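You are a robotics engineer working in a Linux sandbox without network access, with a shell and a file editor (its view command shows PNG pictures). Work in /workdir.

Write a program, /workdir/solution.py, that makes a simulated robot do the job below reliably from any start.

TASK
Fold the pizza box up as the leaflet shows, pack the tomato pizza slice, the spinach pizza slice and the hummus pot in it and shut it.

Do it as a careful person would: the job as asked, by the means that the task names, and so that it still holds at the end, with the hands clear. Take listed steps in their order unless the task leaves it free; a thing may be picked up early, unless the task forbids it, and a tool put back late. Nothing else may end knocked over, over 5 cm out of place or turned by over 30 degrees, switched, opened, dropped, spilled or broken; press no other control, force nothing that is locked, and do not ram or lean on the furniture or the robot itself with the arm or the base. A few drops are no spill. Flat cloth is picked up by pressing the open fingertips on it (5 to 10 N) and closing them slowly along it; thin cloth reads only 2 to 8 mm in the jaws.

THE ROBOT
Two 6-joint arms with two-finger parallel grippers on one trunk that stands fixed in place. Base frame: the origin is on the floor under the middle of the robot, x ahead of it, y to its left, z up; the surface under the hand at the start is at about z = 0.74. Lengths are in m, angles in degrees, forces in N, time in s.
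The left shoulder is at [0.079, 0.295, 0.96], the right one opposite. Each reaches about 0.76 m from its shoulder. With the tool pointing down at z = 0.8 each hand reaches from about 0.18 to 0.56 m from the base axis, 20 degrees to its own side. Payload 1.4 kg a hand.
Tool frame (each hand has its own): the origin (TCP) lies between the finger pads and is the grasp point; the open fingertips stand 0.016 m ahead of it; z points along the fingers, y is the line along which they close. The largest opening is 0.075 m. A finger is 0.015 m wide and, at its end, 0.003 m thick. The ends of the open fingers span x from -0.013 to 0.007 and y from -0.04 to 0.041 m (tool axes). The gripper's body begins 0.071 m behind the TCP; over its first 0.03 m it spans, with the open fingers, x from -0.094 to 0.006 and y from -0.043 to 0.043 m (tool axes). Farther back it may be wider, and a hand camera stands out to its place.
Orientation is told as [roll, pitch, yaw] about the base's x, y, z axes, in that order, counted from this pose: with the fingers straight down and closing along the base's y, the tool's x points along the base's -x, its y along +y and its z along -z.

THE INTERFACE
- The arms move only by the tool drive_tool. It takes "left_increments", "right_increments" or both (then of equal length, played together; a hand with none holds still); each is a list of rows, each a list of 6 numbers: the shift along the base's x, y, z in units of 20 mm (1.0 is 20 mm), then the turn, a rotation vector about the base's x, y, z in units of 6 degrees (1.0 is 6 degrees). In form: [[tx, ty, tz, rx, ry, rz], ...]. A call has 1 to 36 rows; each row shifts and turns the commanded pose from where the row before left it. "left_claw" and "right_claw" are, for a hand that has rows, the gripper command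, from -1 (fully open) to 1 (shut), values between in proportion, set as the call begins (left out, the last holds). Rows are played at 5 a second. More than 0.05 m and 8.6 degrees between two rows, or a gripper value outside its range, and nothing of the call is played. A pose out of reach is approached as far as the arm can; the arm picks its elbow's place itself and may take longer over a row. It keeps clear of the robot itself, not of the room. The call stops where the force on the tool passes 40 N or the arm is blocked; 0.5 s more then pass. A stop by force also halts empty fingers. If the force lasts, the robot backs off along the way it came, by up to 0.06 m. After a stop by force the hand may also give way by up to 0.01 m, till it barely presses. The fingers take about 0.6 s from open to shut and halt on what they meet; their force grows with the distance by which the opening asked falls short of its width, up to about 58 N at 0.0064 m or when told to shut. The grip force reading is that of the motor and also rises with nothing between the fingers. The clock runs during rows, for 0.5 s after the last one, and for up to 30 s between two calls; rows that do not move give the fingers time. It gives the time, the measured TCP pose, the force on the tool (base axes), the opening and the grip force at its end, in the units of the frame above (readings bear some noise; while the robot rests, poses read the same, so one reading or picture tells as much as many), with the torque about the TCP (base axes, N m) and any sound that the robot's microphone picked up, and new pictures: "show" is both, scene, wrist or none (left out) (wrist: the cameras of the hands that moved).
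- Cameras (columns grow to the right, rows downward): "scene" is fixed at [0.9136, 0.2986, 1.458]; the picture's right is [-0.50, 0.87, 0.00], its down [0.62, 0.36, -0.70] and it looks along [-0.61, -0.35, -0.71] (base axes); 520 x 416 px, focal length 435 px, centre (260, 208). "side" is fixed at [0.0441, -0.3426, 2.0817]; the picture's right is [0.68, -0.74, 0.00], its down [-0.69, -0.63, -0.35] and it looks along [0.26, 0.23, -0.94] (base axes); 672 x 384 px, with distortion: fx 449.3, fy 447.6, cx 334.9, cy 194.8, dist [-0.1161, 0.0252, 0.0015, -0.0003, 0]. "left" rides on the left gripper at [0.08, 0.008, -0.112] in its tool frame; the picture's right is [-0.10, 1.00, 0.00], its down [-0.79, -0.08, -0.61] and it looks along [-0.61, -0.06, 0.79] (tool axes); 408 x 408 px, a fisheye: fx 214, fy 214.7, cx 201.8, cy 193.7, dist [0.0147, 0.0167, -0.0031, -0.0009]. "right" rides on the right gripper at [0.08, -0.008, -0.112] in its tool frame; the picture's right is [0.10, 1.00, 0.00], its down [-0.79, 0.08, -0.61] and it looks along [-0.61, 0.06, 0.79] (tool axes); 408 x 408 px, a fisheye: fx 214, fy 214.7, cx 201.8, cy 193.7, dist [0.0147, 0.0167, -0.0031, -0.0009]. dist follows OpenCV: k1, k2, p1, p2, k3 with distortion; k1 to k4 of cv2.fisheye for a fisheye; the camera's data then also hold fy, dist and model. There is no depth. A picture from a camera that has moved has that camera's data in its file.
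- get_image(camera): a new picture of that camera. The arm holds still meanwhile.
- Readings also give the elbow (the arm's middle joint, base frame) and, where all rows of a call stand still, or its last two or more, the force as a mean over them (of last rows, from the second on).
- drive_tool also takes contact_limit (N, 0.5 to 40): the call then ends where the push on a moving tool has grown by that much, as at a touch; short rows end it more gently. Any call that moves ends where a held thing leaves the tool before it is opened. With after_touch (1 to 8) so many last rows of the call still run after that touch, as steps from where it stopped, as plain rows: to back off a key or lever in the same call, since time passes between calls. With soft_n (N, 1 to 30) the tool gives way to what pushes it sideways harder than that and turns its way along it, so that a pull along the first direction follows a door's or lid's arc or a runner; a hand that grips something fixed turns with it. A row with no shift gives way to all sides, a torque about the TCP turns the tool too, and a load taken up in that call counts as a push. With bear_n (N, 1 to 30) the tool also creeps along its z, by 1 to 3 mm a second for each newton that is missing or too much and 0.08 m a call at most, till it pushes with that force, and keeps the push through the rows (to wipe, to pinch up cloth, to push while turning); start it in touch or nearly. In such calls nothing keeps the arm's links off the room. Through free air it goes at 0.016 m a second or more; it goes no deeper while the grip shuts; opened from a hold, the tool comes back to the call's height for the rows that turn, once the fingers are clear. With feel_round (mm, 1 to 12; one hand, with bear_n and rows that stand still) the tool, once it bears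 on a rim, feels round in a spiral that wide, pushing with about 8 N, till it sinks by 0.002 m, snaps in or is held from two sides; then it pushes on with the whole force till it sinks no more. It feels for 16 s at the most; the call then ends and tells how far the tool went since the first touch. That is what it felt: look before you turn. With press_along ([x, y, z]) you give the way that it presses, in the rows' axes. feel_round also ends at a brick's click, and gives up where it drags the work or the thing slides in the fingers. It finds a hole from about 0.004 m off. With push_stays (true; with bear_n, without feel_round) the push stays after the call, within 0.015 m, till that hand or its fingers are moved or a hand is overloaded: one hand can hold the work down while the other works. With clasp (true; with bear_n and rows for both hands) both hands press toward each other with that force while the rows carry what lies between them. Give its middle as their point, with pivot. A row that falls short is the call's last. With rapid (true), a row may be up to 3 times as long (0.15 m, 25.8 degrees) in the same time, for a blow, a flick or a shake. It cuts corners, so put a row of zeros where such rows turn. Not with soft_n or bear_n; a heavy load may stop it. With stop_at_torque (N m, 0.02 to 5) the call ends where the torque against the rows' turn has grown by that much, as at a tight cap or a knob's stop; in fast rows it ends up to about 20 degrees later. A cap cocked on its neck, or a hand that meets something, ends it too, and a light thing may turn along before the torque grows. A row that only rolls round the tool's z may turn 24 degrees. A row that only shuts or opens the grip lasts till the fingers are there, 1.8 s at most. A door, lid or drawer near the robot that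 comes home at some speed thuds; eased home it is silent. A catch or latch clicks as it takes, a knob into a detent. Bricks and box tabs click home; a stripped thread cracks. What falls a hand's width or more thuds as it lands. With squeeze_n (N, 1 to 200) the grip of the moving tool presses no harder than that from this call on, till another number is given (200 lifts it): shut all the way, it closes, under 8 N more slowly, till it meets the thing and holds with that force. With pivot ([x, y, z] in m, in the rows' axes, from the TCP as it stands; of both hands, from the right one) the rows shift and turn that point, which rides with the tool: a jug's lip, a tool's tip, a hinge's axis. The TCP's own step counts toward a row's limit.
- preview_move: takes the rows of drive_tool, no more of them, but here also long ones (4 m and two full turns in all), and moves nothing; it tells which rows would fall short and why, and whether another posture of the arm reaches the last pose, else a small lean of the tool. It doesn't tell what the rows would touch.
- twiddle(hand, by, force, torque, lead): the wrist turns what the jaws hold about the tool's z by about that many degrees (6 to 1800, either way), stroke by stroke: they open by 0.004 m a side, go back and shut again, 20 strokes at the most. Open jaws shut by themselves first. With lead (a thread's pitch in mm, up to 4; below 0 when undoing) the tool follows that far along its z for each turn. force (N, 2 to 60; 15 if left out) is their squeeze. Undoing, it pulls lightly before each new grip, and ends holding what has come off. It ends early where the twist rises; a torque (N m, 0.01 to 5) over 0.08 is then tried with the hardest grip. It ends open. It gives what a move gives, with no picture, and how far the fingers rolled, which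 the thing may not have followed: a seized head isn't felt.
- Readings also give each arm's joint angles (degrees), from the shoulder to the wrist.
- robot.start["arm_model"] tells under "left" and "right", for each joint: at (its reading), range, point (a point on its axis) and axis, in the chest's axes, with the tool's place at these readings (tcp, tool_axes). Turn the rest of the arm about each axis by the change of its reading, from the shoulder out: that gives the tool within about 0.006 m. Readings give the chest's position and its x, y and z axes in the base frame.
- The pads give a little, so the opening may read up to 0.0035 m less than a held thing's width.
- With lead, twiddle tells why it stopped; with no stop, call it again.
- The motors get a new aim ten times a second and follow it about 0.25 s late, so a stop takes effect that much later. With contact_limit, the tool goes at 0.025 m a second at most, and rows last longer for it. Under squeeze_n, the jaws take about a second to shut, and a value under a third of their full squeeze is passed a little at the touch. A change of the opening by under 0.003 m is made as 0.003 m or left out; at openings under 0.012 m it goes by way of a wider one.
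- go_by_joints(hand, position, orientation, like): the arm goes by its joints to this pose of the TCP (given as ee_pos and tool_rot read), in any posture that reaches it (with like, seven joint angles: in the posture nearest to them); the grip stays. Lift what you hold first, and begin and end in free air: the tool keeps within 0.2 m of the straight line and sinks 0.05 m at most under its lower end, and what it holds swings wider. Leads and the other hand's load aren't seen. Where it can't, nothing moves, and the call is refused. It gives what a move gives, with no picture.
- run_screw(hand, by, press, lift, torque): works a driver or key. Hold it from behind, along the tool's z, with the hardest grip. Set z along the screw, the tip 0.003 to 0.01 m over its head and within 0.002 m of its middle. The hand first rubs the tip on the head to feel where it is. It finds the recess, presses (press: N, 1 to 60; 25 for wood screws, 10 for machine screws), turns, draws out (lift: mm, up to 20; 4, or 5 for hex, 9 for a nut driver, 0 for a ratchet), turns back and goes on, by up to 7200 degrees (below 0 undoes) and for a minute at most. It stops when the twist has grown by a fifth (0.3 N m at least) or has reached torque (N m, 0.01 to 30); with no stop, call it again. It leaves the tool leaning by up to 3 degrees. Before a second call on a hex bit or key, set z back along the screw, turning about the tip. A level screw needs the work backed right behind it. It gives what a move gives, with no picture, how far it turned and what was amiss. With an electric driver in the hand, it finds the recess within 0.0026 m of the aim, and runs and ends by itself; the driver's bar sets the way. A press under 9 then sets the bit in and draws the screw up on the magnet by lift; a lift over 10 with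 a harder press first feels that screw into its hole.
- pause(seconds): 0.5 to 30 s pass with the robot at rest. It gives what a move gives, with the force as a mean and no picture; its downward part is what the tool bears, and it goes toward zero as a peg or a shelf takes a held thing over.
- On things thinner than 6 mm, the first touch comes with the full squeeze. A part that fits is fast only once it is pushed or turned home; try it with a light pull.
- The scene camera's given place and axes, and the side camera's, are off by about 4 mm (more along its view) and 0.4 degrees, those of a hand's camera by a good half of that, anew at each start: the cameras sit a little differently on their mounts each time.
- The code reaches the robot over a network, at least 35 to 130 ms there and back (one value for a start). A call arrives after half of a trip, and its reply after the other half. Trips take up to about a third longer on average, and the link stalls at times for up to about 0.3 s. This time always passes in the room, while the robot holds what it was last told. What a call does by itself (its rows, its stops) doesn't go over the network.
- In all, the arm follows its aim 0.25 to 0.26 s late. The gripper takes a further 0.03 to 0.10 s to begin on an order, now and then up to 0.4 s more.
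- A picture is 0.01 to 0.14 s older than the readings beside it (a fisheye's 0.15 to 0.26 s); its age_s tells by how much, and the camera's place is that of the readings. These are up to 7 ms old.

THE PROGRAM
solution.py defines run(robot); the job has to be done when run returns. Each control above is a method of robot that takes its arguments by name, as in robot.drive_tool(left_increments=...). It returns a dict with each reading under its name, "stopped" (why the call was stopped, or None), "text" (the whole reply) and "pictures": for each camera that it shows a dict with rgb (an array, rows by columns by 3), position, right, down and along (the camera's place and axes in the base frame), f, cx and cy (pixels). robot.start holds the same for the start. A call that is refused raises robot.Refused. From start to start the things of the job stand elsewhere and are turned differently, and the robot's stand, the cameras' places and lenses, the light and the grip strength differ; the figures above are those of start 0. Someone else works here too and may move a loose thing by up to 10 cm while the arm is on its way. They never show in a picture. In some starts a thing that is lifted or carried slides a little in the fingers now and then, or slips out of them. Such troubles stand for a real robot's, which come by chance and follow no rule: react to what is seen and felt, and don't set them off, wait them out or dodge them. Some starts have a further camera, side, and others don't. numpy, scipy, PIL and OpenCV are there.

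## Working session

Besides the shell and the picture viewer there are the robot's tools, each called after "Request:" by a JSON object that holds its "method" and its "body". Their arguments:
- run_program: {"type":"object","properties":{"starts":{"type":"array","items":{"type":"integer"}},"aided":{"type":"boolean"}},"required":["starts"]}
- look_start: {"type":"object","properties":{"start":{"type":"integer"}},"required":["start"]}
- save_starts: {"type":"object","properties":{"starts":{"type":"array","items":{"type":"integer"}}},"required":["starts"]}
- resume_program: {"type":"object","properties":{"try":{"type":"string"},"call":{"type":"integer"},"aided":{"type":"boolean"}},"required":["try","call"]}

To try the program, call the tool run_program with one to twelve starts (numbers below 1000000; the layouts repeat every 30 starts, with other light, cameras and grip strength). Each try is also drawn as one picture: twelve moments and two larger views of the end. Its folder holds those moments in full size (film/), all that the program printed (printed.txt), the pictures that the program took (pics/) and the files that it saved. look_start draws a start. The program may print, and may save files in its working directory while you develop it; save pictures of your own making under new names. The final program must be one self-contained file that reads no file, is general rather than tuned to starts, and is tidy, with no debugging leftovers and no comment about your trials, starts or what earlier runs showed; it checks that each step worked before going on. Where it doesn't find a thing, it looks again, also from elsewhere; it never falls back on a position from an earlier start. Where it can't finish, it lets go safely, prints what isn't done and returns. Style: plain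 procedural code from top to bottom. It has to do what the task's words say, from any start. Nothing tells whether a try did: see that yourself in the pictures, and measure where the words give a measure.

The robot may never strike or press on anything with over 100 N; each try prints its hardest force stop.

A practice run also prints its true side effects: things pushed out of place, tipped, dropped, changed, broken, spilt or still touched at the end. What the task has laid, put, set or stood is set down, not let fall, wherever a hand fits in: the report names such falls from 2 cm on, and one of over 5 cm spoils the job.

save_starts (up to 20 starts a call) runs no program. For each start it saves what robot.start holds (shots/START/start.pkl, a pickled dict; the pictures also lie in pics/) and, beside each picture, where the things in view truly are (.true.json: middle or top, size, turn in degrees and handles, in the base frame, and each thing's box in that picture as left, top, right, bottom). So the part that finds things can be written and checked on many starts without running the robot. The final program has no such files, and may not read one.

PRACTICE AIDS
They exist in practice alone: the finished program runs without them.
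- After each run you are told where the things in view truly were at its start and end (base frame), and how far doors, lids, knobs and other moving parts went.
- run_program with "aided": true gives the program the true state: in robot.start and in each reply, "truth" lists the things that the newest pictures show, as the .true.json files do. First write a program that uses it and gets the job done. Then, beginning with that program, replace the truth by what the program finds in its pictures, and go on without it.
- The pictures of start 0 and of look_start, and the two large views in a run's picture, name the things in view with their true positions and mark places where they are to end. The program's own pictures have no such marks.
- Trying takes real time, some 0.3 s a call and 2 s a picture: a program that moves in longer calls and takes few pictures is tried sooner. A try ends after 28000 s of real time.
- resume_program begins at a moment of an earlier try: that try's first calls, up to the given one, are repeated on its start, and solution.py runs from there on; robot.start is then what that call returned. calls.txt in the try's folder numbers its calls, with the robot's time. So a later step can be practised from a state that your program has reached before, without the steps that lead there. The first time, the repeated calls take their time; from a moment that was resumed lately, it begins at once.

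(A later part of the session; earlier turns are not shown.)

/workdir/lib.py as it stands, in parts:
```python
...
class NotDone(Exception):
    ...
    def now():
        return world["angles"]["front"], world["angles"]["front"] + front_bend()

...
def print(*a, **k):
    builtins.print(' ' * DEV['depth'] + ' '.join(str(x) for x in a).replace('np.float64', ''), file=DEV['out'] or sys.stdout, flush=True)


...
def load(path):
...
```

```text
truly, at the start (base frame, m): pizza box middle [0.459, -0.171, 0.741], turned 160.0 degrees; tomato pizza slice middle [0.36, 0.145, 0.748], turned -29.0 degrees; pizza box inside top [0.458, -0.173, 0.743], turned 160.0 degrees; spinach pizza slice middle [0.687, 0.049, 0.748], turned 29.0 degrees; hummus pot middle [0.591, 0.056, 0.75], turned -96.0 degrees; pizza box right side middle [0.349, -0.132, 0.741], turned to 0.0 degrees (shut 90.0, open 0.0); pan support middle [0.459, 0.144, 0.781], turned 90.0 degrees; pizza box right back ear middle [0.314, -0.232, 0.741], turned to 0.0 degrees (shut 90.0, open 0.0); small enamel disc middle [0.348, 0.24, 0.747], turned -90.0 degrees; pizza box back wall middle [0.423, -0.271, 0.741], turned to -0.0 degrees (shut 90.0, open 0.0); pan support middle [0.503, 0.144, 0.781], turned 90.0 degrees; pizza box right front ear middle [0.385, -0.031, 0.741], turned to -0.0 degrees (shut 90.0, open 0.0); pizza box front wall middle [0.494, -0.071, 0.741], turned to -0.0 degrees (shut 90.0, open 0.0); pizza box right lid wing middle [0.288, -0.334, 0.741], turned to 0.0 degrees (shut 90.0, open 0.0); small flame crown middle [0.348, 0.312, 0.75], turned -90.0 degrees; pan support middle [0.547, 0.144, 0.781], turned 90.0 degrees
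truly, at the end (base frame, m): pizza box inside top [0.359, -0.046, 0.743], turned -172.0 degrees; small enamel disc middle [0.348, 0.24, 0.747], turned -90.0 degrees; small flame crown middle [0.348, 0.312, 0.75], turned -90.0 degrees; pan support middle [0.459, 0.144, 0.781], turned 90.0 degrees; pizza box back wall middle [0.37, -0.127, 0.766], turned to 87.7 degrees (shut 90.0, open 0.0); enamel ring middle [0.458, 0.277, 0.747], turned -90.0 degrees; pizza box wall top middle [0.349, 0.033, 0.79], turned to 92.7 degrees (shut 90.0, open 0.0); pan support middle [0.503, 0.144, 0.781], turned 90.0 degrees; pizza box front wall middle [0.348, 0.036, 0.766], turned to 89.4 degrees (shut 90.0, open 0.0); pizza box inner wall middle [0.349, 0.029, 0.766], turned to 86.5 degrees (shut 90.0, open 0.0); pizza box right lid wing middle [0.274, -0.061, 0.768], turned to 91.7 degrees (shut 90.0, open 0.0); pizza box lid middle [0.36, -0.052, 0.787], turned to 94.6 degrees (shut 90.0, open 0.0); pizza box lid flap middle [0.35, 0.025, 0.764], turned to 85.2 degrees (shut 90.0, open 0.0); pizza box right side middle [0.268, -0.057, 0.766], turned to 89.6 degrees (shut 90.0, open 0.0); pan support middle [0.547, 0.144, 0.781], turned 90.0 degrees; drying block middle [0.525, 0.158, 0.752], turned -90.0 degrees
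truly, parts that move: pizza box right side turns from 90 (shut) to 0 (open) degrees: 0 at the start, 0 to 158.3 on the way, 89.6 at the end; pizza box right back ear turns from 90 (shut) to 0 (open) degrees: 0 at the start, -69.8 to 160.7 on the way, 89.4 at the end; pizza box back wall turns from 90 (shut) to 0 (open) degrees: -0 at the start, -1.3 to 90.5 on the way, 87.7 at the end; pizza box right front ear turns from 90 (shut) to 0 (open) degrees: -0 at the start, -69.8 to 160.6 on the way, 89.6 at the end; pizza box front wall turns from 90 (shut) to 0 (open) degrees: -0 at the start, -2.4 to 90.6 on the way, 89.4 at the end; pizza box right lid wing turns from 90 (shut) to 0 (open) degrees: 0 at the start, 0 to 167.1 on the way, 91.7 at the end; pizza box lid turns from 90 (shut) to 0 (open) degrees: 0 at the start, -0.5 to 94.6 on the way, 94.6 at the end; pizza box lid flap turns from 90 (shut) to 0 (open) degrees: 0 at the start, 0 to 114.5 on the way, 85.2 at the end

start 126: the program ran to its end; ended at 1739 s after 821 calls; force stops 0; side effects: none; picture: runs/123_start126/film.png
truly, at the start (base frame, m): pizza box middle [0.467, -0.195, 0.741], turned 163.0 degrees; tomato pizza slice middle [0.413, 0.104, 0.748], turned 150.0 degrees; pizza box inside top [0.466, -0.196, 0.743], turned 163.0 degrees; spinach pizza slice middle [0.582, 0.051, 0.748], turned -97.0 degrees; hummus pot middle [0.722, 0.125, 0.75], turned -52.0 degrees; pizza box right side middle [0.356, -0.16, 0.741], turned to 0.0 degrees (shut 90.0, open 0.0); pizza box right front ear middle [0.388, -0.058, 0.741], turned to -0.0 degrees (shut 90.0, open 0.0); pizza box right back ear middle [0.325, -0.262, 0.741], turned to 0.0 degrees (shut 90.0, open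 0.0); small flame crown middle [0.398, 0.362, 0.75], turned -90.0 degrees; burner body middle [0.563, 0.53, 0.788], turned -90.0 degrees; pizza box front wall middle [0.498, -0.093, 0.741], turned to -0.0 degrees (shut 90.0, open 0.0); pizza box wall top middle [0.506, -0.067, 0.741], turned to -0.0 degrees (shut 90.0, open 0.0); pizza box back wall middle [0.435, -0.296, 0.741], turned to -0.0 degrees (shut 90.0, open 0.0); small enamel disc middle [0.398, 0.29, 0.747], turned -90.0 degrees; pizza box inner wall middle [0.514, -0.04, 0.741], turned to -0.0 degrees (shut 90.0, open 0.0); enamel ring middle [0.508, 0.327, 0.747], turned -90.0 degrees
truly, at the end (base frame, m): small enamel disc middle [0.398, 0.29, 0.747], turned -90.0 degrees; small flame crown middle [0.398, 0.362, 0.75], turned -90.0 degrees; pan support middle [0.509, 0.194, 0.781], turned 90.0 degrees; pizza box back wall middle [0.42, -0.127, 0.766], turned to 87.5 degrees (shut 90.0, open 0.0); pizza box wall top middle [0.411, 0.034, 0.79], turned to 92.7 degrees (shut 90.0, open 0.0); pan support middle [0.553, 0.194, 0.781], turned 90.0 degrees; pizza box right lid wing middle [0.329, -0.054, 0.769], turned to 90.7 degrees (shut 90.0, open 0.0); pizza box front wall middle [0.411, 0.037, 0.766], turned to 89.4 degrees (shut 90.0, open 0.0); enamel ring middle [0.508, 0.327, 0.747], turned -90.0 degrees; pizza box right side middle [0.324, -0.05, 0.766], turned to 89.7 degrees (shut 90.0, open 0.0); pizza box inner wall middle [0.411, 0.03, 0.766], turned to 86.4 degrees (shut 90.0, open 0.0); pizza box lid middle [0.416, -0.052, 0.788], turned to 94.4 degrees (shut 90.0, open 0.0); pizza box lid flap middle [0.411, 0.025, 0.765], turned to 85.3 degrees (shut 90.0, open 0.0); pan support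 middle [0.597, 0.194, 0.781], turned 90.0 degrees; drying block middle [0.575, 0.208, 0.752], turned -90.0 degrees; pizza box left side middle [0.507, -0.04, 0.766], turned to 89.7 degrees (shut 90.0, open 0.0)
truly, parts that move: pizza box right side turns from 90 (shut) to 0 (open) degrees: 0 at the start, 0 to 150.4 on the way, 89.7 at the end; pizza box right front ear turns from 90 (shut) to 0 (open) degrees: -0 at the start, -42.2 to 160.3 on the way, 89.6 at the end; pizza box right back ear turns from 90 (shut) to 0 (open) degrees: 0 at the start, -42.1 to 160.8 on the way, 89.4 at the end; pizza box front wall turns from 90 (shut) to 0 (open) degrees: -0 at the start, -2.2 to 90.7 on the way, 89.4 at the end; pizza box wall top turns from 90 (shut) to 0 (open) degrees: -0 at the start, -4.4 to 104.2 on the way, 92.7 at the end; pizza box back wall turns from 90 (shut) to 0 (open) degrees: -0 at the start, -1.2 to 90.5 on the way, 87.5 at the end; pizza box inner wall turns from 90 (shut) to 0 (open) degrees: -0 at the start, -0 to 109.4 on the way, 86.4 at the end; pizza box right lid wing turns from 90 (shut) to 0 (open) degrees: 0 at the start, 0 to 161.8 on the way, 90.7 at the end

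start 113: the program ran to its end; ended at 1911 s after 902 calls; force stops 0; side effects: none; picture: runs/123_start113/film.png
truly, at the start (base frame, m): pizza box middle [0.428, -0.204, 0.741], turned 156.0 degrees; tomato pizza slice middle [0.379, 0.079, 0.748], turned -173.0 degrees; pizza box inside top [0.428, -0.206, 0.743], turned 156.0 degrees; spinach pizza slice middle [0.566, 0.077, 0.748], turned 176.0 degrees; hummus pot middle [0.717, 0.188, 0.75], turned -47.0 degrees; burner body middle [0.513, 0.53, 0.788], turned -90.0 degrees; small flame crown middle [0.348, 0.362, 0.75], turned -90.0 degrees; pizza box right side middle [0.322, -0.158, 0.741], turned to 0.0 degrees (shut 90.0, open 0.0); pizza box right back ear middle [0.28, -0.255, 0.741], turned to 0.0 degrees (shut 90.0, open 0.0); pizza box back wall middle [0.386, -0.302, 0.741], turned to -0.0 degrees (shut 90.0, open 0.0); enamel ring middle [0.458, 0.327, 0.747], turned -90.0 degrees; pizza box right front ear middle [0.365, -0.06, 0.741], turned to -0.0 degrees (shut 90.0, open 0.0); small enamel disc middle [0.348, 0.29, 0.747], turned -90.0 degrees; pizza box right lid wing middle [0.247, -0.355, 0.741], turned to 0.0 degrees (shut 90.0, open 0.0); pizza box front wall middle [0.471, -0.107, 0.741], turned to -0.0 degrees (shut 90.0, open 0.0); pizza box lid middle [0.346, -0.395, 0.741], turned to -0.0 degrees (shut 90.0, open 0.0)
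truly, at the end (base frame, m): pizza box middle [0.368, -0.039, 0.741], turned -174.0 degrees; small enamel disc middle [0.348, 0.29, 0.747], turned -90.0 degrees; pan support middle [0.459, 0.194, 0.781], turned 90.0 degrees; small flame crown middle [0.348, 0.362, 0.75], turned -90.0 degrees; pan support middle [0.503, 0.194, 0.781], turned 90.0 degrees; pizza box wall top middle [0.36, 0.039, 0.79], turned to 92.7 degrees (shut 90.0, open 0.0); pizza box back wall middle [0.376, -0.121, 0.766], turned to 87.4 degrees (shut 90.0, open 0.0); enamel ring middle [0.458, 0.327, 0.747], turned -90.0 degrees; pizza box front wall middle [0.359, 0.042, 0.766], turned to 89.4 degrees (shut 90.0, open 0.0); pizza box inner wall middle [0.36, 0.035, 0.766], turned to 86.5 degrees (shut 90.0, open 0.0); pizza box lid flap middle [0.361, 0.031, 0.769], turned to 86.6 degrees (shut 90.0, open 0.0); pan support middle [0.547, 0.194, 0.781], turned 90.0 degrees; pizza box right lid wing middle [0.282, -0.052, 0.771], turned to 92.6 degrees (shut 90.0, open 0.0); pizza box lid middle [0.368, -0.046, 0.79], turned to 93.1 degrees (shut 90.0, open 0.0); pizza box right side middle [0.276, -0.048, 0.766], turned to 89.6 degrees (shut 90.0, open 0.0); drying block middle [0.525, 0.208, 0.752], turned -90.0 degrees
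truly, parts that move: pizza box right side turns from 90 (shut) to 0 (open) degrees: 0 at the start, 0 to 158.4 on the way, 89.6 at the end; pizza box right back ear turns from 90 (shut) to 0 (open) degrees: 0 at the start, -69.6 to 160.8 on the way, 89.4 at the end; pizza box back wall turns from 90 (shut) to 0 (open) degrees: -0 at the start, -1.2 to 90.5 on the way, 87.4 at the end; pizza box right front ear turns from 90 (shut) to 0 (open) degrees: -0 at the start, -69.7 to 160.5 on the way, 89.6 at the end; pizza box right lid wing turns from 90 (shut) to 0 (open) degrees: 0 at the start, 0 to 168.2 on the way, 92.6 at the end; pizza box front wall turns from 90 (shut) to 0 (open) degrees: -0 at the start, -1.9 to 90.6 on the way, 89.4 at the end; pizza box lid turns from 90 (shut) to 0 (open) degrees: -0 at the start, -0.4 to 94.3 on the way, 93.1 at the end; pizza box lid flap turns from 90 (shut) to 0 (open) degrees: 0 at the start, 0 to 122.2 on the way, 86.6 at the end

start 114: the program ran to its end; ended at 3512 s after 1747 calls; force stops 0; side effects: none; picture: runs/123_start114/film.png
truly, at the start (base frame, m): pizza box middle [0.509, -0.148, 0.741], turned 153.0 degrees; tomato pizza slice middle [0.4, 0.105, 0.748], turned 125.0 degrees; pizza box inside top [0.509, -0.149, 0.743], turned 153.0 degrees; spinach pizza slice middle [0.59, 0.11, 0.748], turned -100.0 degrees; hummus pot middle [0.741, 0.125, 0.75], turned 15.0 degrees; pizza box right back ear middle [0.358, -0.19, 0.741], turned to 0.0 degrees (shut 90.0, open 0.0); pizza box right side middle [0.406, -0.095, 0.741], turned to 0.0 degrees (shut 90.0, open 0.0); small flame crown middle [0.398, 0.362, 0.75], turned -90.0 degrees; pizza box right lid wing middle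 [0.32, -0.288, 0.741], turned to 0.0 degrees (shut 90.0, open 0.0); pizza box right front ear middle [0.454, 0.001, 0.741], turned to -0.0 degrees (shut 90.0, open 0.0); burner body middle [0.563, 0.53, 0.788], turned -90.0 degrees; pizza box back wall middle [0.461, -0.242, 0.741], turned to -0.0 degrees (shut 90.0, open 0.0); small enamel disc middle [0.398, 0.29, 0.747], turned -90.0 degrees; pizza box lid middle [0.416, -0.333, 0.741], turned to 0.0 degrees (shut 90.0, open 0.0); pizza box front wall middle [0.557, -0.053, 0.741], turned to -0.0 degrees (shut 90.0, open 0.0); enamel ring middle [0.508, 0.327, 0.747], turned -90.0 degrees
truly, at the end (base frame, m): pizza box middle [0.414, 0.014, 0.741], turned -174.0 degrees; tomato pizza slice middle [0.398, -0.028, 0.751], turned 96.0 degrees; pizza box inside top [0.414, 0.012, 0.743], turned -174.0 degrees; spinach pizza slice middle [0.384, 0.039, 0.751], turned -85.0 degrees; hummus pot middle [0.675, 0.07, 0.763], turned -60.0 degrees; pan support middle [0.619, 0.191, 0.781], turned 85.0 degrees; pan support middle [0.576, 0.195, 0.781], turned 85.0 degrees; pizza box lid flap middle [0.438, -0.229, 0.885], turned to 44.7 degrees (shut 90.0, open 0.0); pizza box right lid wing middle [0.345, -0.165, 0.836], turned to 94.6 degrees (shut 90.0, open 0.0); drying block middle [0.557, 0.211, 0.752], turned -95.0 degrees; pan support middle [0.534, 0.198, 0.78], turned 85.0 degrees; pizza box left side middle [0.505, 0.023, 0.766], turned to 89.7 degrees (shut 90.0, open 0.0); pan support middle [0.489, 0.202, 0.78], turned 85.0 degrees; pizza box lid middle [0.431, -0.166, 0.819], turned to -0.6 degrees (shut 90.0, open 0.0); large flame crown middle [0.652, 0.327, 0.75], turned -90.0 degrees; pizza box left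 back ear middle [0.485, -0.06, 0.766], turned to 85.6 degrees (shut 90.0, open 0.0)
truly, parts that move: pizza box right back ear turns from 90 (shut) to 0 (open) degrees: 0 at the start, -58.1 to 160.8 on the way, 85.6 at the end; pizza box right side turns from 90 (shut) to 0 (open) degrees: 0 at the start, 0 to 155 on the way, 89.7 at the end; pizza box right lid wing turns from 90 (shut) to 0 (open) degrees: 0 at the start, 0 to 166.6 on the way, 94.6 at the end; pizza box right front ear turns from 90 (shut) to 0 (open) degrees: -0 at the start, -58.2 to 160 on the way, 89.6 at the end; pizza box back wall turns from 90 (shut) to 0 (open) degrees: -0 at the start, -1.1 to 90.5 on the way, 38.3 at the end; pizza box lid turns from 90 (shut) to 0 (open) degrees: 0 at the start, -0.6 to 11 on the way, -0.6 at the end; pizza box front wall turns from 90 (shut) to 0 (open) degrees: -0 at the start, -3.3 to 90.6 on the way, 89.4 at the end; pizza box lid flap turns from 90 (shut) to 0 (open) degrees: 0 at the start, 0 to 101.9 on the way, 44.7 at the end

start 108: the program ran to its end; ended at 1584 s after 824 calls; force stops 0; side effects: none; picture: runs/123_start108/film.png
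truly, at the start (base frame, m): pizza box middle [0.464, -0.076, 0.741], turned 169.0 degrees; tomato pizza slice middle [0.352, 0.223, 0.748], turned 156.0 degrees; pizza box inside top [0.463, -0.078, 0.743], turned 169.0 degrees; spinach pizza slice middle [0.751, 0.155, 0.748], turned -111.0 degrees; hummus pot middle [0.64, 0.117, 0.75], turned -96.0 degrees; pizza box right side middle [0.35, -0.053, 0.741], turned to 0.0 degrees (shut 90.0, open 0.0); pizza box right back ear middle [0.329, -0.157, 0.741], turned to 0.0 degrees (shut 90.0, open 0.0); pizza box right front ear middle [0.371, 0.052, 0.741], turned to -0.0 degrees (shut 90.0, open 0.0); pizza box back wall middle [0.443, -0.18, 0.741], turned to -0.0 degrees (shut 90.0, open 0.0); pan support middle [0.459, 0.244, 0.781], turned 90.0 degrees; pizza box right lid wing middle [0.318, -0.261, 0.741], turned to 0.0 degrees (shut 90.0, open 0.0); pizza box front wall middle [0.485, 0.028, 0.741], turned to -0.0 degrees (shut 90.0, open 0.0); pan support middle [0.503, 0.244, 0.781], turned 90.0 degrees; small enamel disc middle [0.348, 0.34, 0.747], turned -90.0 degrees; pizza box wall top middle [0.49, 0.056, 0.741], turned to -0.0 degrees (shut 90.0, open 0.0); pizza box inner wall middle [0.496, 0.082, 0.741], turned to 0.0 degrees (shut 90.0, open 0.0)
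truly, at the end (base frame, m): pizza box middle [0.37, -0.041, 0.741], turned -175.0 degrees; pan support middle [0.459, 0.244, 0.781], turned 90.0 degrees; small enamel disc middle [0.348, 0.34, 0.747], turned -90.0 degrees; pan support middle [0.503, 0.244, 0.781], turned 90.0 degrees; pizza box back wall middle [0.378, -0.123, 0.766], turned to 87.5 degrees (shut 90.0, open 0.0); pizza box wall top middle [0.363, 0.038, 0.79], turned to 93.0 degrees (shut 90.0, open 0.0); small flame crown middle [0.348, 0.412, 0.75], turned -90.0 degrees; pizza box front wall middle [0.363, 0.041, 0.766], turned to 89.4 degrees (shut 90.0, open 0.0); pizza box inner wall middle [0.363, 0.034, 0.766], turned to 86.2 degrees (shut 90.0, open 0.0); pizza box lid flap middle [0.364, 0.029, 0.768], turned to 86.4 degrees (shut 90.0, open 0.0); enamel ring middle [0.458, 0.377, 0.747], turned -90.0 degrees; pan support middle [0.547, 0.244, 0.781], turned 90.0 degrees; pizza box right lid wing middle [0.285, -0.053, 0.771], turned to 91.4 degrees (shut 90.0, open 0.0); pizza box lid middle [0.371, -0.048, 0.789], turned to 93.3 degrees (shut 90.0, open 0.0); pizza box right side middle [0.279, -0.049, 0.766], turned to 89.6 degrees (shut 90.0, open 0.0); drying block middle [0.525, 0.258, 0.752], turned -90.0 degrees
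truly, parts that move: pizza box right side turns from 90 (shut) to 0 (open) degrees: 0 at the start, 0 to 154.1 on the way, 89.6 at the end; pizza box right back ear turns from 90 (shut) to 0 (open) degrees: 0 at the start, -55.2 to 160 on the way, 89.4 at the end; pizza box right front ear turns from 90 (shut) to 0 (open) degrees: -0 at the start, -55.3 to 161 on the way, 89.6 at the end; pizza box back wall turns from 90 (shut) to 0 (open) degrees: -0 at the start, -1.2 to 90.5 on the way, 87.5 at the end; pizza box right lid wing turns from 90 (shut) to 0 (open) degrees: 0 at the start, 0 to 163.9 on the way, 91.4 at the end; pizza box front wall turns from 90 (shut) to 0 (open) degrees: -0 at the start, -3.1 to 90.6 on the way, 89.4 at the end; pizza box wall top turns from 90 (shut) to 0 (open) degrees: -0 at the start, -4.3 to 97.9 on the way, 93 at the end; pizza box inner wall turns from 90 (shut) to 0 (open) degrees: 0 at the start, 0 to 109.8 on the way, 86.2 at the end

start 112: the program ran to its end; ended at 1733 s after 905 calls; force stops 1, the hardest at 40 N; side effects: none; picture: runs/123_start112/film.png
truly, at the start (base frame, m): pizza box middle [0.411, 0.02, 0.741], turned 173.0 degrees; tomato pizza slice middle [0.315, 0.29, 0.748], turned -130.0 degrees; pizza box inside top [0.411, 0.019, 0.743], turned 173.0 degrees; spinach pizza slice middle [0.534, 0.253, 0.748], turned -93.0 degrees; hummus pot middle [0.688, 0.189, 0.75], turned -28.0 degrees; pan support middle [0.409, 0.344, 0.781], turned 90.0 degrees; pizza box right back ear middle [0.283, -0.07, 0.741], turned to 0.0 degrees (shut 90.0, open 0.0); pizza box right side middle [0.296, 0.035, 0.741], turned to 0.0 degrees (shut 90.0, open 0.0); pan support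 middle [0.453, 0.344, 0.781], turned 90.0 degrees; pizza box right lid wing middle [0.28, -0.175, 0.741], turned to 0.0 degrees (shut 90.0, open 0.0); pan support middle [0.497, 0.344, 0.781], turned 90.0 degrees; pizza box back wall middle [0.398, -0.085, 0.741], turned to -0.0 degrees (shut 90.0, open 0.0); small enamel disc middle [0.298, 0.44, 0.747], turned -90.0 degrees; drying block middle [0.475, 0.358, 0.752], turned -90.0 degrees; pizza box right front ear middle [0.31, 0.142, 0.741], turned to -0.0 degrees (shut 90.0, open 0.0); pan support middle [0.541, 0.344, 0.781], turned 90.0 degrees
truly, at the end (base frame, m): pizza box middle [0.373, -0.047, 0.741], turned -174.0 degrees; pizza box inside top [0.374, -0.048, 0.743], turned -174.0 degrees; pan support middle [0.409, 0.344, 0.781], turned 90.0 degrees; pan support middle [0.453, 0.344, 0.781], turned 90.0 degrees; pizza box back wall middle [0.382, -0.129, 0.766], turned to 87.6 degrees (shut 90.0, open 0.0); pizza box wall top middle [0.365, 0.031, 0.79], turned to 93.6 degrees (shut 90.0, open 0.0); pan support middle [0.497, 0.344, 0.781], turned 90.0 degrees; pizza box front wall middle [0.365, 0.035, 0.766], turned to 89.4 degrees (shut 90.0, open 0.0); small enamel disc middle [0.298, 0.44, 0.747], turned -90.0 degrees; pizza box inner wall middle [0.366, 0.028, 0.766], turned to 85.5 degrees (shut 90.0, open 0.0); drying block middle [0.475, 0.358, 0.752], turned -90.0 degrees; pizza box right lid wing middle [0.289, -0.06, 0.768], turned to 93.5 degrees (shut 90.0, open 0.0); pizza box lid flap middle [0.366, 0.023, 0.764], turned to 84.8 degrees (shut 90.0, open 0.0); pizza box lid middle [0.374, -0.054, 0.787], turned to 94.9 degrees (shut 90.0, open 0.0); pizza box right side middle [0.282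, -0.056, 0.766], turned to 89.7 degrees (shut 90.0, open 0.0); pan support middle [0.541, 0.344, 0.78], turned 90.0 degrees
truly, parts that move: pizza box right back ear turns from 90 (shut) to 0 (open) degrees: 0 at the start, -61 to 160.8 on the way, 89.4 at the end; pizza box right side turns from 90 (shut) to 0 (open) degrees: 0 at the start, 0 to 155.8 on the way, 89.7 at the end; pizza box right lid wing turns from 90 (shut) to 0 (open) degrees: 0 at the start, 0 to 165.8 on the way, 93.5 at the end; pizza box back wall turns from 90 (shut) to 0 (open) degrees: -0 at the start, -1.2 to 90.5 on the way, 87.6 at the end; pizza box right front ear turns from 90 (shut) to 0 (open) degrees: -0 at the start, -61.1 to 160.8 on the way, 89.6 at the end; pizza box lid flap turns from 90 (shut) to 0 (open) degrees: 0 at the start, 0 to 104.2 on the way, 84.8 at the end; pizza box lid turns from 90 (shut) to 0 (open) degrees: 0 at the start, -0.3 to 94.9 on the way, 94.9 at the end; pizza box inner wall turns from 90 (shut) to 0 (open) degrees: 0 at the start, 0 to 109.1 on the way, 85.5 at the end

start 118: the program ran to its end; ended at 1589 s after 836 calls; force stops 0; side effects: none; picture: runs/123_start118/film.png
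truly, at the start (base frame, m): pizza box middle [0.387, -0.124, 0.741], turned -176.0 degrees; tomato pizza slice middle [0.326, 0.181, 0.748], turned -153.0 degrees; pizza box inside top [0.387, -0.126, 0.743], turned -176.0 degrees; spinach pizza slice middle [0.573, 0.091, 0.748], turned 11.0 degrees; hummus pot middle [0.711, 0.115, 0.75], turned -168.0 degrees; pizza box back wall middle [0.395, -0.23, 0.741], turned to -0.0 degrees (shut 90.0, open 0.0); pizza box right side middle [0.271, -0.133, 0.741], turned to 0.0 degrees (shut 90.0, open 0.0); pizza box right back ear middle [0.28, -0.238, 0.741], turned to 0.0 degrees (shut 90.0, open 0.0); pizza box front wall middle [0.379, -0.018, 0.741], turned to -0.0 degrees (shut 90.0, open 0.0); pizza box left side middle [0.503, -0.115, 0.741], turned to 0.0 degrees (shut 90.0, open 0.0); pizza box left back ear middle [0.511, -0.22, 0.741], turned to 0.0 degrees (shut 90.0, open 0.0); pizza box lid middle [0.403, -0.331, 0.741], turned to 0.0 degrees (shut 90.0, open 0.0); pizza box right front ear middle [0.263, -0.026, 0.741], turned to -0.0 degrees (shut 90.0, open 0.0); pan support middle [0.409, 0.244, 0.781], turned 90.0 degrees; pizza box right lid wing middle [0.298, -0.342, 0.741], turned to 0.0 degrees (shut 90.0, open 0.0); pizza box wall top middle [0.377, 0.01, 0.741], turned to -0.0 degrees (shut 90.0, open 0.0)
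truly, at the end (base frame, m): pan support middle [0.409, 0.244, 0.781], turned 90.0 degrees; pan support middle [0.453, 0.244, 0.781], turned 90.0 degrees; small enamel disc middle [0.298, 0.34, 0.747], turned -90.0 degrees; pan support middle [0.497, 0.244, 0.781], turned 90.0 degrees; pizza box back wall middle [0.377, -0.121, 0.766], turned to 87.6 degrees (shut 90.0, open 0.0); small flame crown middle [0.298, 0.412, 0.75], turned -90.0 degrees; enamel ring middle [0.408, 0.377, 0.747], turned -90.0 degrees; pizza box wall top middle [0.361, 0.039, 0.79], turned to 93.1 degrees (shut 90.0, open 0.0); drying block middle [0.475, 0.258, 0.752], turned -90.0 degrees; pizza box front wall middle [0.36, 0.042, 0.766], turned to 89.4 degrees (shut 90.0, open 0.0); pizza box inner wall middle [0.361, 0.035, 0.766], turned to 86.0 degrees (shut 90.0, open 0.0); pan support middle [0.543, 0.244, 0.781], turned 90.0 degrees; pizza box lid flap middle [0.362, 0.031, 0.764], turned to 84.8 degrees (shut 90.0, open 0.0); pizza box right lid wing middle [0.283, -0.053, 0.768], turned to 91.7 degrees (shut 90.0, open 0.0); pizza box lid middle [0.37, -0.046, 0.787], turned to 94.9 degrees (shut 90.0, open 0.0); pizza box right side middle [0.278, -0.049, 0.766], turned to 89.7 degrees (shut 90.0, open 0.0)
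truly, parts that move: pizza box back wall turns from 90 (shut) to 0 (open) degrees: -0 at the start, -1.2 to 90.5 on the way, 87.6 at the end; pizza box right side turns from 90 (shut) to 0 (open) degrees: 0 at the start, 0 to 152.7 on the way, 89.7 at the end; pizza box right back ear turns from 90 (shut) to 0 (open) degrees: 0 at the start, -50.5 to 160.9 on the way, 89.4 at the end; pizza box front wall turns from 90 (shut) to 0 (open) degrees: -0 at the start, -5.7 to 90.7 on the way, 89.4 at the end; pizza box left side turns from 90 (shut) to 0 (open) degrees: 0 at the start, 0 to 151.6 on the way, 89.7 at the end; pizza box left back ear turns from 90 (shut) to 0 (open) degrees: 0 at the start, -46.4 to 157.6 on the way, 89.4 at the end; pizza box lid turns from 90 (shut) to 0 (open) degrees: 0 at the start, -0.5 to 94.9 on the way, 94.9 at the end; pizza box right front ear turns from 90 (shut) to 0 (open) degrees: -0 at the start, -50.6 to 160.5 on the way, 89.6 at the end

start 92: the program ran to its end; ended at 1613 s after 816 calls; force stops 0; side effects: none; picture: runs/123_start92/film.png
truly, at the start (base frame, m): pizza box middle [0.433, -0.16, 0.741], turned -162.0 degrees; tomato pizza slice middle [0.351, 0.131, 0.748], turned -61.0 degrees; pizza box inside top [0.433, -0.162, 0.743], turned -162.0 degrees; spinach pizza slice middle [0.591, 0.051, 0.748], turned -79.0 degrees; hummus pot middle [0.64, -0.034, 0.75], turned -179.0 degrees; burner body middle [0.513, 0.48, 0.788], turned -90.0 degrees; pizza box right side middle [0.322, -0.196, 0.741], turned to 0.0 degrees (shut 90.0, open 0.0); small flame crown middle [0.348, 0.312, 0.75], turned -90.0 degrees; pizza box right back ear middle [0.355, -0.296, 0.741], turned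 to 0.0 degrees (shut 90.0, open 0.0); pizza box right front ear middle [0.29, -0.093, 0.741], turned to -0.0 degrees (shut 90.0, open 0.0); pizza box back wall middle [0.465, -0.261, 0.741], turned to -0.0 degrees (shut 90.0, open 0.0); enamel ring middle [0.458, 0.277, 0.747], turned -90.0 degrees; pizza box right lid wing middle [0.396, -0.393, 0.741], turned to 0.0 degrees (shut 90.0, open 0.0); pizza box front wall middle [0.4, -0.059, 0.741], turned to -0.0 degrees (shut 90.0, open 0.0); small enamel disc middle [0.348, 0.24, 0.747], turned -90.0 degrees; pizza box wall top middle [0.392, -0.033, 0.741], turned to -0.0 degrees (shut 90.0, open 0.0)
truly, at the end (base frame, m): small enamel disc middle [0.348, 0.24, 0.747], turned -90.0 degrees; small flame crown middle [0.348, 0.312, 0.75], turned -90.0 degrees; pan support middle [0.458, 0.144, 0.78], turned 90.0 degrees; pizza box back wall middle [0.388, -0.129, 0.766], turned to 87.6 degrees (shut 90.0, open 0.0); enamel ring middle [0.458, 0.277, 0.747], turned -90.0 degrees; pan support middle [0.503, 0.144, 0.781], turned 90.0 degrees; pizza box right lid wing middle [0.287, -0.071, 0.769], turned to 89.2 degrees (shut 90.0, open 0.0); pizza box wall top middle [0.355, 0.028, 0.791], turned to 86.1 degrees (shut 90.0, open 0.0); pizza box right side middle [0.281, -0.067, 0.766], turned to 89.6 degrees (shut 90.0, open 0.0); pizza box lid middle [0.372, -0.055, 0.788], turned to 94.5 degrees (shut 90.0, open 0.0); pizza box front wall middle [0.354, 0.032, 0.766], turned to 89.4 degrees (shut 90.0, open 0.0); pizza box inner wall middle [0.356, 0.025, 0.767], turned to 93.0 degrees (shut 90.0, open 0.0); pizza box lid flap middle [0.357, 0.02, 0.765], turned to 85.2 degrees (shut 90.0, open 0.0); pan support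 middle [0.547, 0.144, 0.781], turned 90.0 degrees; drying block middle [0.525, 0.158, 0.752], turned -90.0 degrees; pan support middle [0.591, 0.144, 0.781], turned 90.0 degrees
truly, parts that move: pizza box right side turns from 90 (shut) to 0 (open) degrees: 0 at the start, 0 to 144.8 on the way, 89.6 at the end; pizza box right back ear turns from 90 (shut) to 0 (open) degrees: 0 at the start, -22.9 to 160.7 on the way, 89.4 at the end; pizza box right front ear turns from 90 (shut) to 0 (open) degrees: -0 at the start, -22.9 to 160 on the way, 89.6 at the end; pizza box back wall turns from 90 (shut) to 0 (open) degrees: -0 at the start, -1 to 90.5 on the way, 87.6 at the end; pizza box right lid wing turns from 90 (shut) to 0 (open) degrees: 0 at the start, 0 to 161.5 on the way, 89.2 at the end; pizza box front wall turns from 90 (shut) to 0 (open) degrees: -0 at the start, -4.6 to 90.9 on the way, 89.4 at the end; pizza box wall top turns from 90 (shut) to 0 (open) degrees: -0 at the start, -3.9 to 95.3 on the way, 86.1 at the end; pizza box lid turns from 90 (shut) to 0 (open) degrees: 0 at the start, -0.4 to 94.5 on the way, 94.5 at the end

start 109: the program ran to its end; ended at 1954 s after 958 calls; force stops 1, the hardest at 40 N; side effects: none; picture: runs/123_start109/film.png
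truly, at the start (base frame, m): pizza box middle [0.503, -0.166, 0.741], turned 180.0 degrees; tomato pizza slice middle [0.398, 0.042, 0.748], turned 162.0 degrees; pizza box inside top [0.503, -0.168, 0.743], turned 180.0 degrees; spinach pizza slice middle [0.504, 0.083, 0.748], turned -33.0 degrees; hummus pot middle [0.64, 0.05, 0.75], turned 13.0 degrees; small flame crown middle [0.398, 0.362, 0.75], turned -90.0 degrees; pizza box right side middle [0.387, -0.165, 0.741], turned to 0.0 degrees (shut 90.0, open 0.0); pizza box right front ear middle [0.388, -0.058, 0.741], turned to -0.0 degrees (shut 90.0, open 0.0); pizza box right back ear middle [0.387, -0.271, 0.741], turned to 0.0 degrees (shut 90.0, open 0.0); small enamel disc middle [0.398, 0.29, 0.747], turned -90.0 degrees; enamel ring middle [0.508, 0.327, 0.747], turned -90.0 degrees; pizza box front wall middle [0.504, -0.06, 0.741], turned to -0.0 degrees (shut 90.0, open 0.0); pizza box back wall middle [0.503, -0.272, 0.741], turned to -0.0 degrees (shut 90.0, open 0.0); pizza box right lid wing middle [0.396, -0.376, 0.741], turned to 0.0 degrees (shut 90.0, open 0.0); pizza box wall top middle [0.504, -0.032, 0.741], turned to -0.0 degrees (shut 90.0, open 0.0); burner body middle [0.563, 0.53, 0.788], turned -90.0 degrees
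truly, at the end (base frame, m): pizza box middle [0.416, -0.049, 0.741], turned -177.0 degrees; small enamel disc middle [0.398, 0.29, 0.747], turned -90.0 degrees; small flame crown middle [0.398, 0.362, 0.75], turned -90.0 degrees; pan support middle [0.509, 0.194, 0.781], turned 90.0 degrees; pizza box back wall middle [0.42, -0.132, 0.766], turned to 87.6 degrees (shut 90.0, open 0.0); pizza box wall top middle [0.411, 0.029, 0.791], turned to 89.8 degrees (shut 90.0, open 0.0); pan support middle [0.553, 0.194, 0.781], turned 90.0 degrees; pizza box right lid wing middle [0.33, -0.059, 0.769], turned to 92.9 degrees (shut 90.0, open 0.0); enamel ring middle [0.508, 0.327, 0.747], turned -90.0 degrees; pizza box front wall middle [0.411, 0.033, 0.766], turned to 89.4 degrees (shut 90.0, open 0.0); pizza box right side middle [0.324, -0.054, 0.766], turned to 89.6 degrees (shut 90.0, open 0.0); pizza box inner wall middle [0.411, 0.025, 0.766], turned to 89.3 degrees (shut 90.0, open 0.0); pizza box lid middle [0.416, -0.056, 0.788], turned to 94.5 degrees (shut 90.0, open 0.0); pizza box lid flap middle [0.412, 0.021, 0.765], turned to 85.2 degrees (shut 90.0, open 0.0); pan support middle [0.597, 0.194, 0.781], turned 90.0 degrees; drying block middle [0.575, 0.208, 0.752], turned -90.0 degrees
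truly, parts that move: pizza box right side turns from 90 (shut) to 0 (open) degrees: 0 at the start, 0 to 152.1 on the way, 89.6 at the end; pizza box right front ear turns from 90 (shut) to 0 (open) degrees: -0 at the start, -48.7 to 159.4 on the way, 89.6 at the end; pizza box right back ear turns from 90 (shut) to 0 (open) degrees: 0 at the start, -48.6 to 160.5 on the way, 89.4 at the end; pizza box front wall turns from 90 (shut) to 0 (open) degrees: -0 at the start, -5.4 to 90.7 on the way, 89.4 at the end; pizza box back wall turns from 90 (shut) to 0 (open) degrees: -0 at the start, -1.2 to 90.5 on the way, 87.6 at the end; pizza box right lid wing turns from 90 (shut) to 0 (open) degrees: 0 at the start, 0 to 164.8 on the way, 92.9 at the end; pizza box wall top turns from 90 (shut) to 0 (open) degrees: -0 at the start, -4.1 to 97.3 on the way, 89.8 at the end; pizza box lid turns from 90 (shut) to 0 (open) degrees: 0 at the start, -0.6 to 94.5 on the way, 94.5 at the end
```

```bash
cd /workdir; for k in 103 133 97 127 126 113 108 112 118 92 109; do echo $k $(grep -E "ALL DONE" runs/123_start$k/out.txt | cut -c9-) $(grep -c "> draw_in" runs/123_start$k/out.txt) drags $(grep -c "> pick" runs/123_start$k/out.txt) picks $(grep -c "MISSED" runs/123_start$k/out.txt) missed $(grep -c '! Halted' runs/123_start$k/out.txt) halts $(tail -1 runs/123_start$k/out.txt | cut -d' ' -f6-); done; grep -n "fetch hummus" runs/123_start114/out.txt | head -2; sed -n '/fetch hummus/,$p' runs/123_start114/out.txt | grep -v "^ *look#\|^ *gap" | cut -c1-150 | head -50
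```

```text
103 t [-18. -39. 11.] 90 | s [-27. 26. 11.] 90 | h [57. 17. 13.] 95 7 drags 7 picks 8 missed 2 halts real 1576 s cpu 223 s
133 t [-24. -40. 11.] 89 | s [-25. 29. 11.] 90 | h [55. 14. 13.] 94 7 drags 6 picks 3 missed 0 halts real 1548 s cpu 248 s
97 t [-20. -38. 11.] 90 | s [-27. 30. 11.] 92 | h [51. 16. 13.] 71 5 drags 5 picks 5 missed 0 halts real 1312 s cpu 157 s
127 t [-15. -43. 11.] 89 | s [-27. 26. 11.] 89 | h [55. 16. 13.] 82 5 drags 6 picks 0 missed 0 halts real 1269 s cpu 154 s
126 t [-19. -38. 11.] 90 | s [-22. 28. 11.] 90 | h [56. 13. 13.] 158 2 drags 3 picks 1 missed 0 halts real 1344 s cpu 220 s
113 t [-23. -38. 11.] 90 | s [-24. 29. 11.] 90 | h [57. 17. 13.] 139 5 drags 3 picks 0 missed 2 halts real 1508 s cpu 299 s
108 t [-16. -42. 11.] 90 | s [-23. 27. 11.] 90 | h [55. 15. 13.] 99 4 drags 3 picks 0 missed 0 halts real 1075 s cpu 115 s
112 t [-15. -42. 11.] 87 | s [-26. 32. 11.] 89 | h [52. 19. 13.] 3 2 drags 3 picks 2 missed 2 halts real 1155 s cpu 125 s
118 t [-19. -39. 11.] 90 | s [-28. 29. 11.] 90 | h [57. 18. 13.] 12 4 drags 5 picks 0 missed 0 halts real 1115 s cpu 138 s
92 t [-14. -38. 11.] 89 | s [-27. 27. 11.] 89 | h [61. 16. 13.] 180 2 drags 4 picks 2 missed 0 halts real 1158 s cpu 138 s
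109 t [-23. -35. 11.] 90 | s [-25. 29. 11.] 90 | h [55. 18. 13.] 43 1 drags 4 picks 1 missed 2 halts real 1374 s cpu 206 s
261: > fetch hummus pot
392: > fetch hummus pot
 > fetch hummus pot
  grip -111.0 [754.2 120.8] 90 23
  > draw_in hummus pot
   touch rating -39.0 ('left', array([ 8.9,  1.5, -0. ])) z [0.74, -0.19, -0.64] x [0.25, 0.97, -0.0]
   rise 4.0
   food#27 hummus 0.46 MISSED err [ 4. -2.]
   food#28 hummus 0.24 MISSED err [ 6. -1.]
   touch -3.3 after 2
     tip [-7.6 -2.   1.8] J3 38
     tip [-17.9  -5.    2.1] J3 46
     tip [-26.4  -6.9   2.4] J3 51
   dragged [-24.7  -4.1   0. ] tip [744.5 110.9 763.2] true [0.734, 0.121, 0.75]
   rise -0.4
  grip -111.0 [745.2 107.3] 90 23
  > draw_in hummus pot
   touch rating -39.4 ('left', array([ 8.9,  1.5, -0. ])) z [0.74, -0.21, -0.64] x [0.27, 0.96, -0.0]
   rise 1.4
   rise -2.2
   touch -1.7 after 2
     tip [-3.6 -3.5 12.3] J3 39
     tip [-23.4  -5.5   2.3] J3 45
     tip [-27.9  -7.8   1.6] J3 50
   dragged [-24.7  -4.1   0. ] tip [731.4 108.8 762.9] true [0.734, 0.121, 0.75]
   rise 0.3
  grip -111.0 [745.  105.7] 90 23
  > draw_in hummus pot
   touch rating -39.1 ('left', array([ 9., -0., -0.])) z [0.74, -0.21, -0.64] x [0.27, 0.96, -0.0]
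   rise -0.4
   rise -3.6
   touch 7.5 after 1
     tip [-3.2 -2.4 13.9] J3 38
     tip [-26.4  -1.1  -3.4] J3 44
     tip [-27.2  -1.2  -4.5] J3 50
   dragged [-25.   0.   0.] tip [740.1 107.9 766.6] true [0.733, 0.121, 0.75]
   rise 2.8
  grip -111.0 [745.2 104.4] 90 23
  > draw_in hummus pot
   touch rating -39.6 ('left', array([ 9., -0., -0.])) z [0.74, -0.21, -0.64] x [0.27, 0.96, -0.0]
   rise -7.0
   rise 7.1
   touch 1.1 after 2
     tip [-1.3 -3.3 18.1] J3 38
     tip [-26.6  -0.3   2.8] J3 46
     tip [-27.3  -1.2   1.9] J3 50
   dragged [-25.   0.   0.] tip [733.1 109.9 766.1] true [0.733, 0.121, 0.751]
   rise 2.5
  grip -111.0 [746.  102.8] 90 23
  > draw_in hummus pot
   touch rating -39.8 ('left', array([ 9., -0., -0.])) z [0.74, -0.21, -0.64] x [0.28, 0.96, -0.0]
   food#42 hummus 0.31 MISSED err [-1.  5.]
```

```bash
cd /workdir; sed -n '/fetch tomato/,/saved/p' runs/123_start127/out.txt | cut -c1-190 | head -40
```

```text
 > fetch tomato pizza slice
  grip 20.2 [362.3 145. ] -119 0
  > pick tomato pizza slice 0
   rise -1.3
   rise -0.8
   touch 0.9 after 1
   (box [364. -42.] 5) high 0.9 off [-1.   1.7] l at [ 10.1 194.3   1. ] F [ 0.   0.  -1.5] w 65.9/0 
   shut l at [  9.9 193.9   1.6] F [0. 0. 0.] w 43.2/2 
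  > put tomato pizza slice 0
   look#60 left 0.88 corr [-0. -4. -2.] box [0.364, -0.042] 5 err [ 1. -0.] 0.1  
   in hand [-4.8  4.9] 0.52 was -1.0 to [-21. -38.]
   touch 11.4 after 1
   set 11.4 l at [-17.2 -39.4  15. ] F [ 0.   0.  -1.5] w 39.4/7 
   gap [ 2.8 -3.1 69.7] turn [-1.3 -1.1  0. ] lead [-0.1 -4.6 -7.2 10.1 -0.1 -0. ] steps [30. 15. 12. 12. 12.  6.  3.  2.  0.] ['set_down:2121', 'move:866']
   STOPPED stopped in row 8 (left hand): the held thing left the tool; the commanded pose is now the 
 look#61 left 0.90 corr [-1. -1.  3.] box [0.364, -0.042] 5 err [2. 1.] -0.1  
 food#6 tomato 1.75  err [ 2. -1.] 1
 look#62 left 0.90 corr [ 0.  2. -3.] box [0.364, -0.042] 5 err [2. 2.] -0.1  
 t [-16.  -43.4] 89
saved 07_pack_next at call 621 t 1209.0
```

```bash
cd /workdir; sed -n '/fetch hummus/,$p' runs/123_start114/out.txt | grep -E "touch rating|touch -?[0-9]|  tip|dragged" | sed -E 's/touch rating//; s/array\([^)]*\)//; s/ +/ /g; s/ J3 [0-9]+//' | tr '\n' ' ' | sed -E 's/(true \[[^]]*\])/\1\n/g' | cut -c1-260 | sed -n 5,14p; python3 - <<'EOF'
import pickle,glob
w=pickle.load(open(glob.glob('/workdir/runs/123_start114/06*')[0],'rb'))['world']
print(w['left']['range'])
EOF
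```

```text
  -39.8 ('left', ) z [0.74, -0.21, -0.64] x [0.28, 0.96, -0.0]  -5.0 ('left', ) z [0.74, -0.2, -0.64] x [0.26, 0.97, -0.0]  touch -1.7 after 2  tip [ 4.3 -9.4 36.4]  tip [-33.5 -3.3 3.7]  tip [-30.8 -5.1 1.5]  dragged [-24.7 -4.1 0. ] tip [733.9 104.6 763.1] t
  -39.9 ('left', ) z [0.74, -0.21, -0.64] x [0.28, 0.96, -0.0]  touch -0.4 after 2  tip [ 4.1 -5.6 30.9]  tip [-29.5 1.3 3.9]  tip [-28.9 0. 1.9]  dragged [-25. 0. 0.] tip [736.7 106.2 765.1] true [0.73, 0.12, 0.75]
  -39.5 ('left', ) z [0.74, -0.21, -0.64] x [0.28, 0.96, -0.0]  -5.1 ('left', ) z [0.74, -0.2, -0.64] x [0.26, 0.97, -0.0]  touch -2.6 after 2  tip [-8.5 -3.7 1.4]  tip [-18.1 -6.9 1.8]  tip [-28.6 -10.2 1.6]  dragged [-24.7 -4.1 0. ] tip [727.4 104.2 762.2] t
  -39.6 ('left', ) z [0.74, -0.21, -0.64] x [0.28, 0.96, -0.0]  touch 0.9 after 2  tip [-7.9 -2. 2.7]  tip [-18.7 -2.1 1.6]  tip [-26.7 -2.5 1.5]  dragged [-25. 0. 0.] tip [731.7 106.8 765.7] true [0.729, 0.119, 0.75]
  -30.5 ('left', ) z [0.85, 0.05, -0.53] x [-0.33, -0.73, -0.6]  touch 5.2 after 2  tip [-11.3 -5.3 -1.8]  tip [-18.7 -6.5 -1.8]  tip [-28.6 -7.5 -2.3]  dragged [-25. 0. 0.] tip [726.1 89.9 765.5] true [0.728, 0.119, 0.751]
  -5.2 ('left', ) z [0.82, -0.23, -0.53] x [0.27, 0.96, -0.0]  touch 3.5 after 1  tip [-8.3 -2.2 0.9]  tip [-17.1 -1.9 0.7]  tip [-26.1 -2.4 0.6]  dragged [-25. 0. 0.] tip [729.5 105. 767.5] true [0.723, 0.119, 0.75]
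  -5.2 ('left', ) z [0.74, -0.2, -0.64] x [0.26, 0.97, -0.0]  touch 1.2 after 2  tip [-9.8 -5.5 1.5]  tip [-19.2 -6.6 1.3]  tip [-27.5 -8. 1.4]  dragged [-24.7 -4.1 0. ] tip [723.9 102.9 765.7] true [0.723, 0.119, 0.751]
  -39.3 ('left', ) z [0.74, -0.21, -0.64] x [0.28, 0.96, -0.0]  touch 0.3 after 2  tip [-10. -2.3 1.2]  tip [-19.3 -1.5 1. ]  tip [-28.5 -2.1 0.8]  dragged [-25. 0. 0.] tip [721.1 106.7 764.4] true [0.723, 0.118, 0.751]
  -39.6 ('left', ) z [0.74, -0.21, -0.64] x [0.28, 0.96, -0.0]  touch 0.3 after 2  tip [-10.6 -2.1 1.5]  tip [-20.9 -2.1 1.2]  tip [-29. -2.3 1.3]  dragged [-25. 0. 0.] tip [718.3 106.9 764.6] true [0.722, 0.118, 0.751]
  -39.8 ('left', ) z [0.74, -0.21, -0.64] x [0.28, 0.96, -0.0]  touch -0.2 after 2  tip [-8.5 -2. 1.5]  tip [-18.2 -1.5 1.6]  tip [-28.2 -1.6 1.5]  dragged [-25. 0. 0.] tip [719.3 113.4 764.4] true [0.722, 0.118, 0.751]
[[-148.  173.]
 [ -88.  118.]
 [  24.  175.]
 [ -88.   88.]
 [   2.  178.]
 [-118.  118.]]
```

```bash
cd /workdir; cat > tmp/pd.py <<'EOF'
import sys,glob,re,numpy as np
for d in sorted(glob.glob('runs/11[0-9]_start*')+glob.glob('runs/12*_start*')):
    try: L=open(d+'/out.txt').read()
    except: continue
    prev=None; out=[]
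    for blk in re.split(r'(?=^ *grip )',L,flags=re.M):
        if '> draw_in hummus' not in blk: continue
        z=re.search(r"\('(\w+)'.* z \[(.*), (.*), (\S+)\] x \[.*, (\S+)\]",blk); m=re.search(r'dragged \[(.*?)\] tip .* true \[(.*?)\]',blk)
        t=re.search(r'touch (-?[\d.]+) after',blk)
        if not(z and m): continue
        way=np.array(m[1].split(),float); now=np.array(m[2].split(','),float)*1000
        if prev is None:
            pr=re.search(r'hummus pot middle \[(.*?)\]',open(d+'/printed.txt').read()+'hummus pot middle [0,0,0]')
            import pickle
            prev=np.array(pickle.load(open(glob.glob(d+'/01_survey.pkl')[0],'rb'))['things']['hummus pot']['centre'])*1000 if glob.glob(d+'/01_survey.pkl') else now
        tilt=round(np.degrees(np.arccos(-float(z[4]))))
        if tilt>=41 and prev[2]<755 and len(out)<5: out.append(f"{z[1][0]}{tilt}/{float(z[5]):.1f} {np.linalg.norm(way):.0f}>{np.linalg.norm((now-prev)[:2]):.0f}"+(' FLIP' if now[2]>755 else ''))
        prev=now
    if out: print(d[5:],' | '.join(out))
EOF
python3 tmp/pd.py; grep -n "finger" src/b_track.py | head -5; sed -n '/fetch hummus/,$p' runs/123_start114/out.txt | grep dragged | sed -E 's/.*tip//' | awk '{printf "%s ", $0} NR%2==0{print ""}' | sed -n 8,14p
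```

```text
111_start28 l50/-0.0 80>0
112_start13 l50/-0.8 84>22 FLIP
112_start18 l42/-0.7 27>27
112_start23 l42/-0.5 78>60
112_start24 l50/-0.0 81>68 | l50/-0.8 81>21 FLIP
112_start25 l42/-0.7 53>53
114_start18 l41/-0.7 27>25
114_start19 l41/-0.7 53>52
114_start2 r41/-0.5 78>77
114_start23 l41/-0.7 75>75
114_start6 l41/-0.0 80>75
117_start13 l50/-0.8 84>4 | l50/-0.8 84>19 FLIP
117_start8 r58/-0.0 53>52
120_start32 r41/-0.5 78>76
120_start48 l41/-0.7 27>28
120_start52 l41/-0.5 53>54
120_start54 l50/-0.0 80>65 | l41/-0.5 81>59
120_start55 l41/-0.7 38>36
120_start58 l50/-0.0 80>80
121_start66 l41/-0.0 84>84
122_start43 r41/-0.0 75>79
122_start48 l41/-0.7 27>27
122_start54 l50/-0.0 81>60 | l41/-0.5 81>71
122_start66 l41/-0.0 78>0 | l41/-0.0 84>83
122_start73 r41/-0.0 84>82
122_start83 l41/-0.5 85>5 | l50/-0.0 78>73
122_start96 l50/-0.0 84>23 FLIP | l41/-0.0 84>77 | r50/-0.0 53>25 FLIP
123_start103 r41/-0.0 71>77
123_start108 l41/-0.7 25>28
123_start112 l41/-0.5 50>60
123_start113 l50/-0.0 25>44 | l41/-0.0 73>81 | l41/-0.7 79>89
123_start114 l50/-0.0 25>8 | l50/-0.0 25>0 | l50/-0.0 25>1 | l50/-0.0 25>0 | l50/-0.0 25>2
123_start118 l50/-0.0 25>27
123_start126 l41/-0.0 79>79
123_start133 r41/-0.0 71>76
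264:    """Where a hand's camera truly sits on the tool, from the outline of the open fingers (mm, of the right hand)."""
 [721.5 113.1 765.3] true [0.722, 0.118, 0.751]  [715.6 116.1 760.1] true [0.721, 0.118, 0.752] 
 [717.8 113.2 763.5] true [0.722, 0.118, 0.751]  [720.8 113.  763.4] true [0.722, 0.118, 0.751] 
 [718.9 114.8 763.5] true [0.721, 0.118, 0.751]  [718.8 111.1 763.6] true [0.721, 0.118, 0.751] 
 [723.9 110.1 763.5] true [0.721, 0.118, 0.75]  [717.6 110.2 763.7] true [0.721, 0.118, 0.75] 
 [721.9 103.3 766.4] true [0.721, 0.118, 0.75]  [718.2 114.1 763. ] true [0.721, 0.117, 0.751] 
 [721.5 114.3 762.9] true [0.721, 0.117, 0.751]  [722.9 109.7 766.1] true [0.72, 0.117, 0.75] 
 [723.4 112.6 762.8] true [0.72, 0.117, 0.75]  [717.2 111.9 762.7] true [0.72, 0.117, 0.751] 
```

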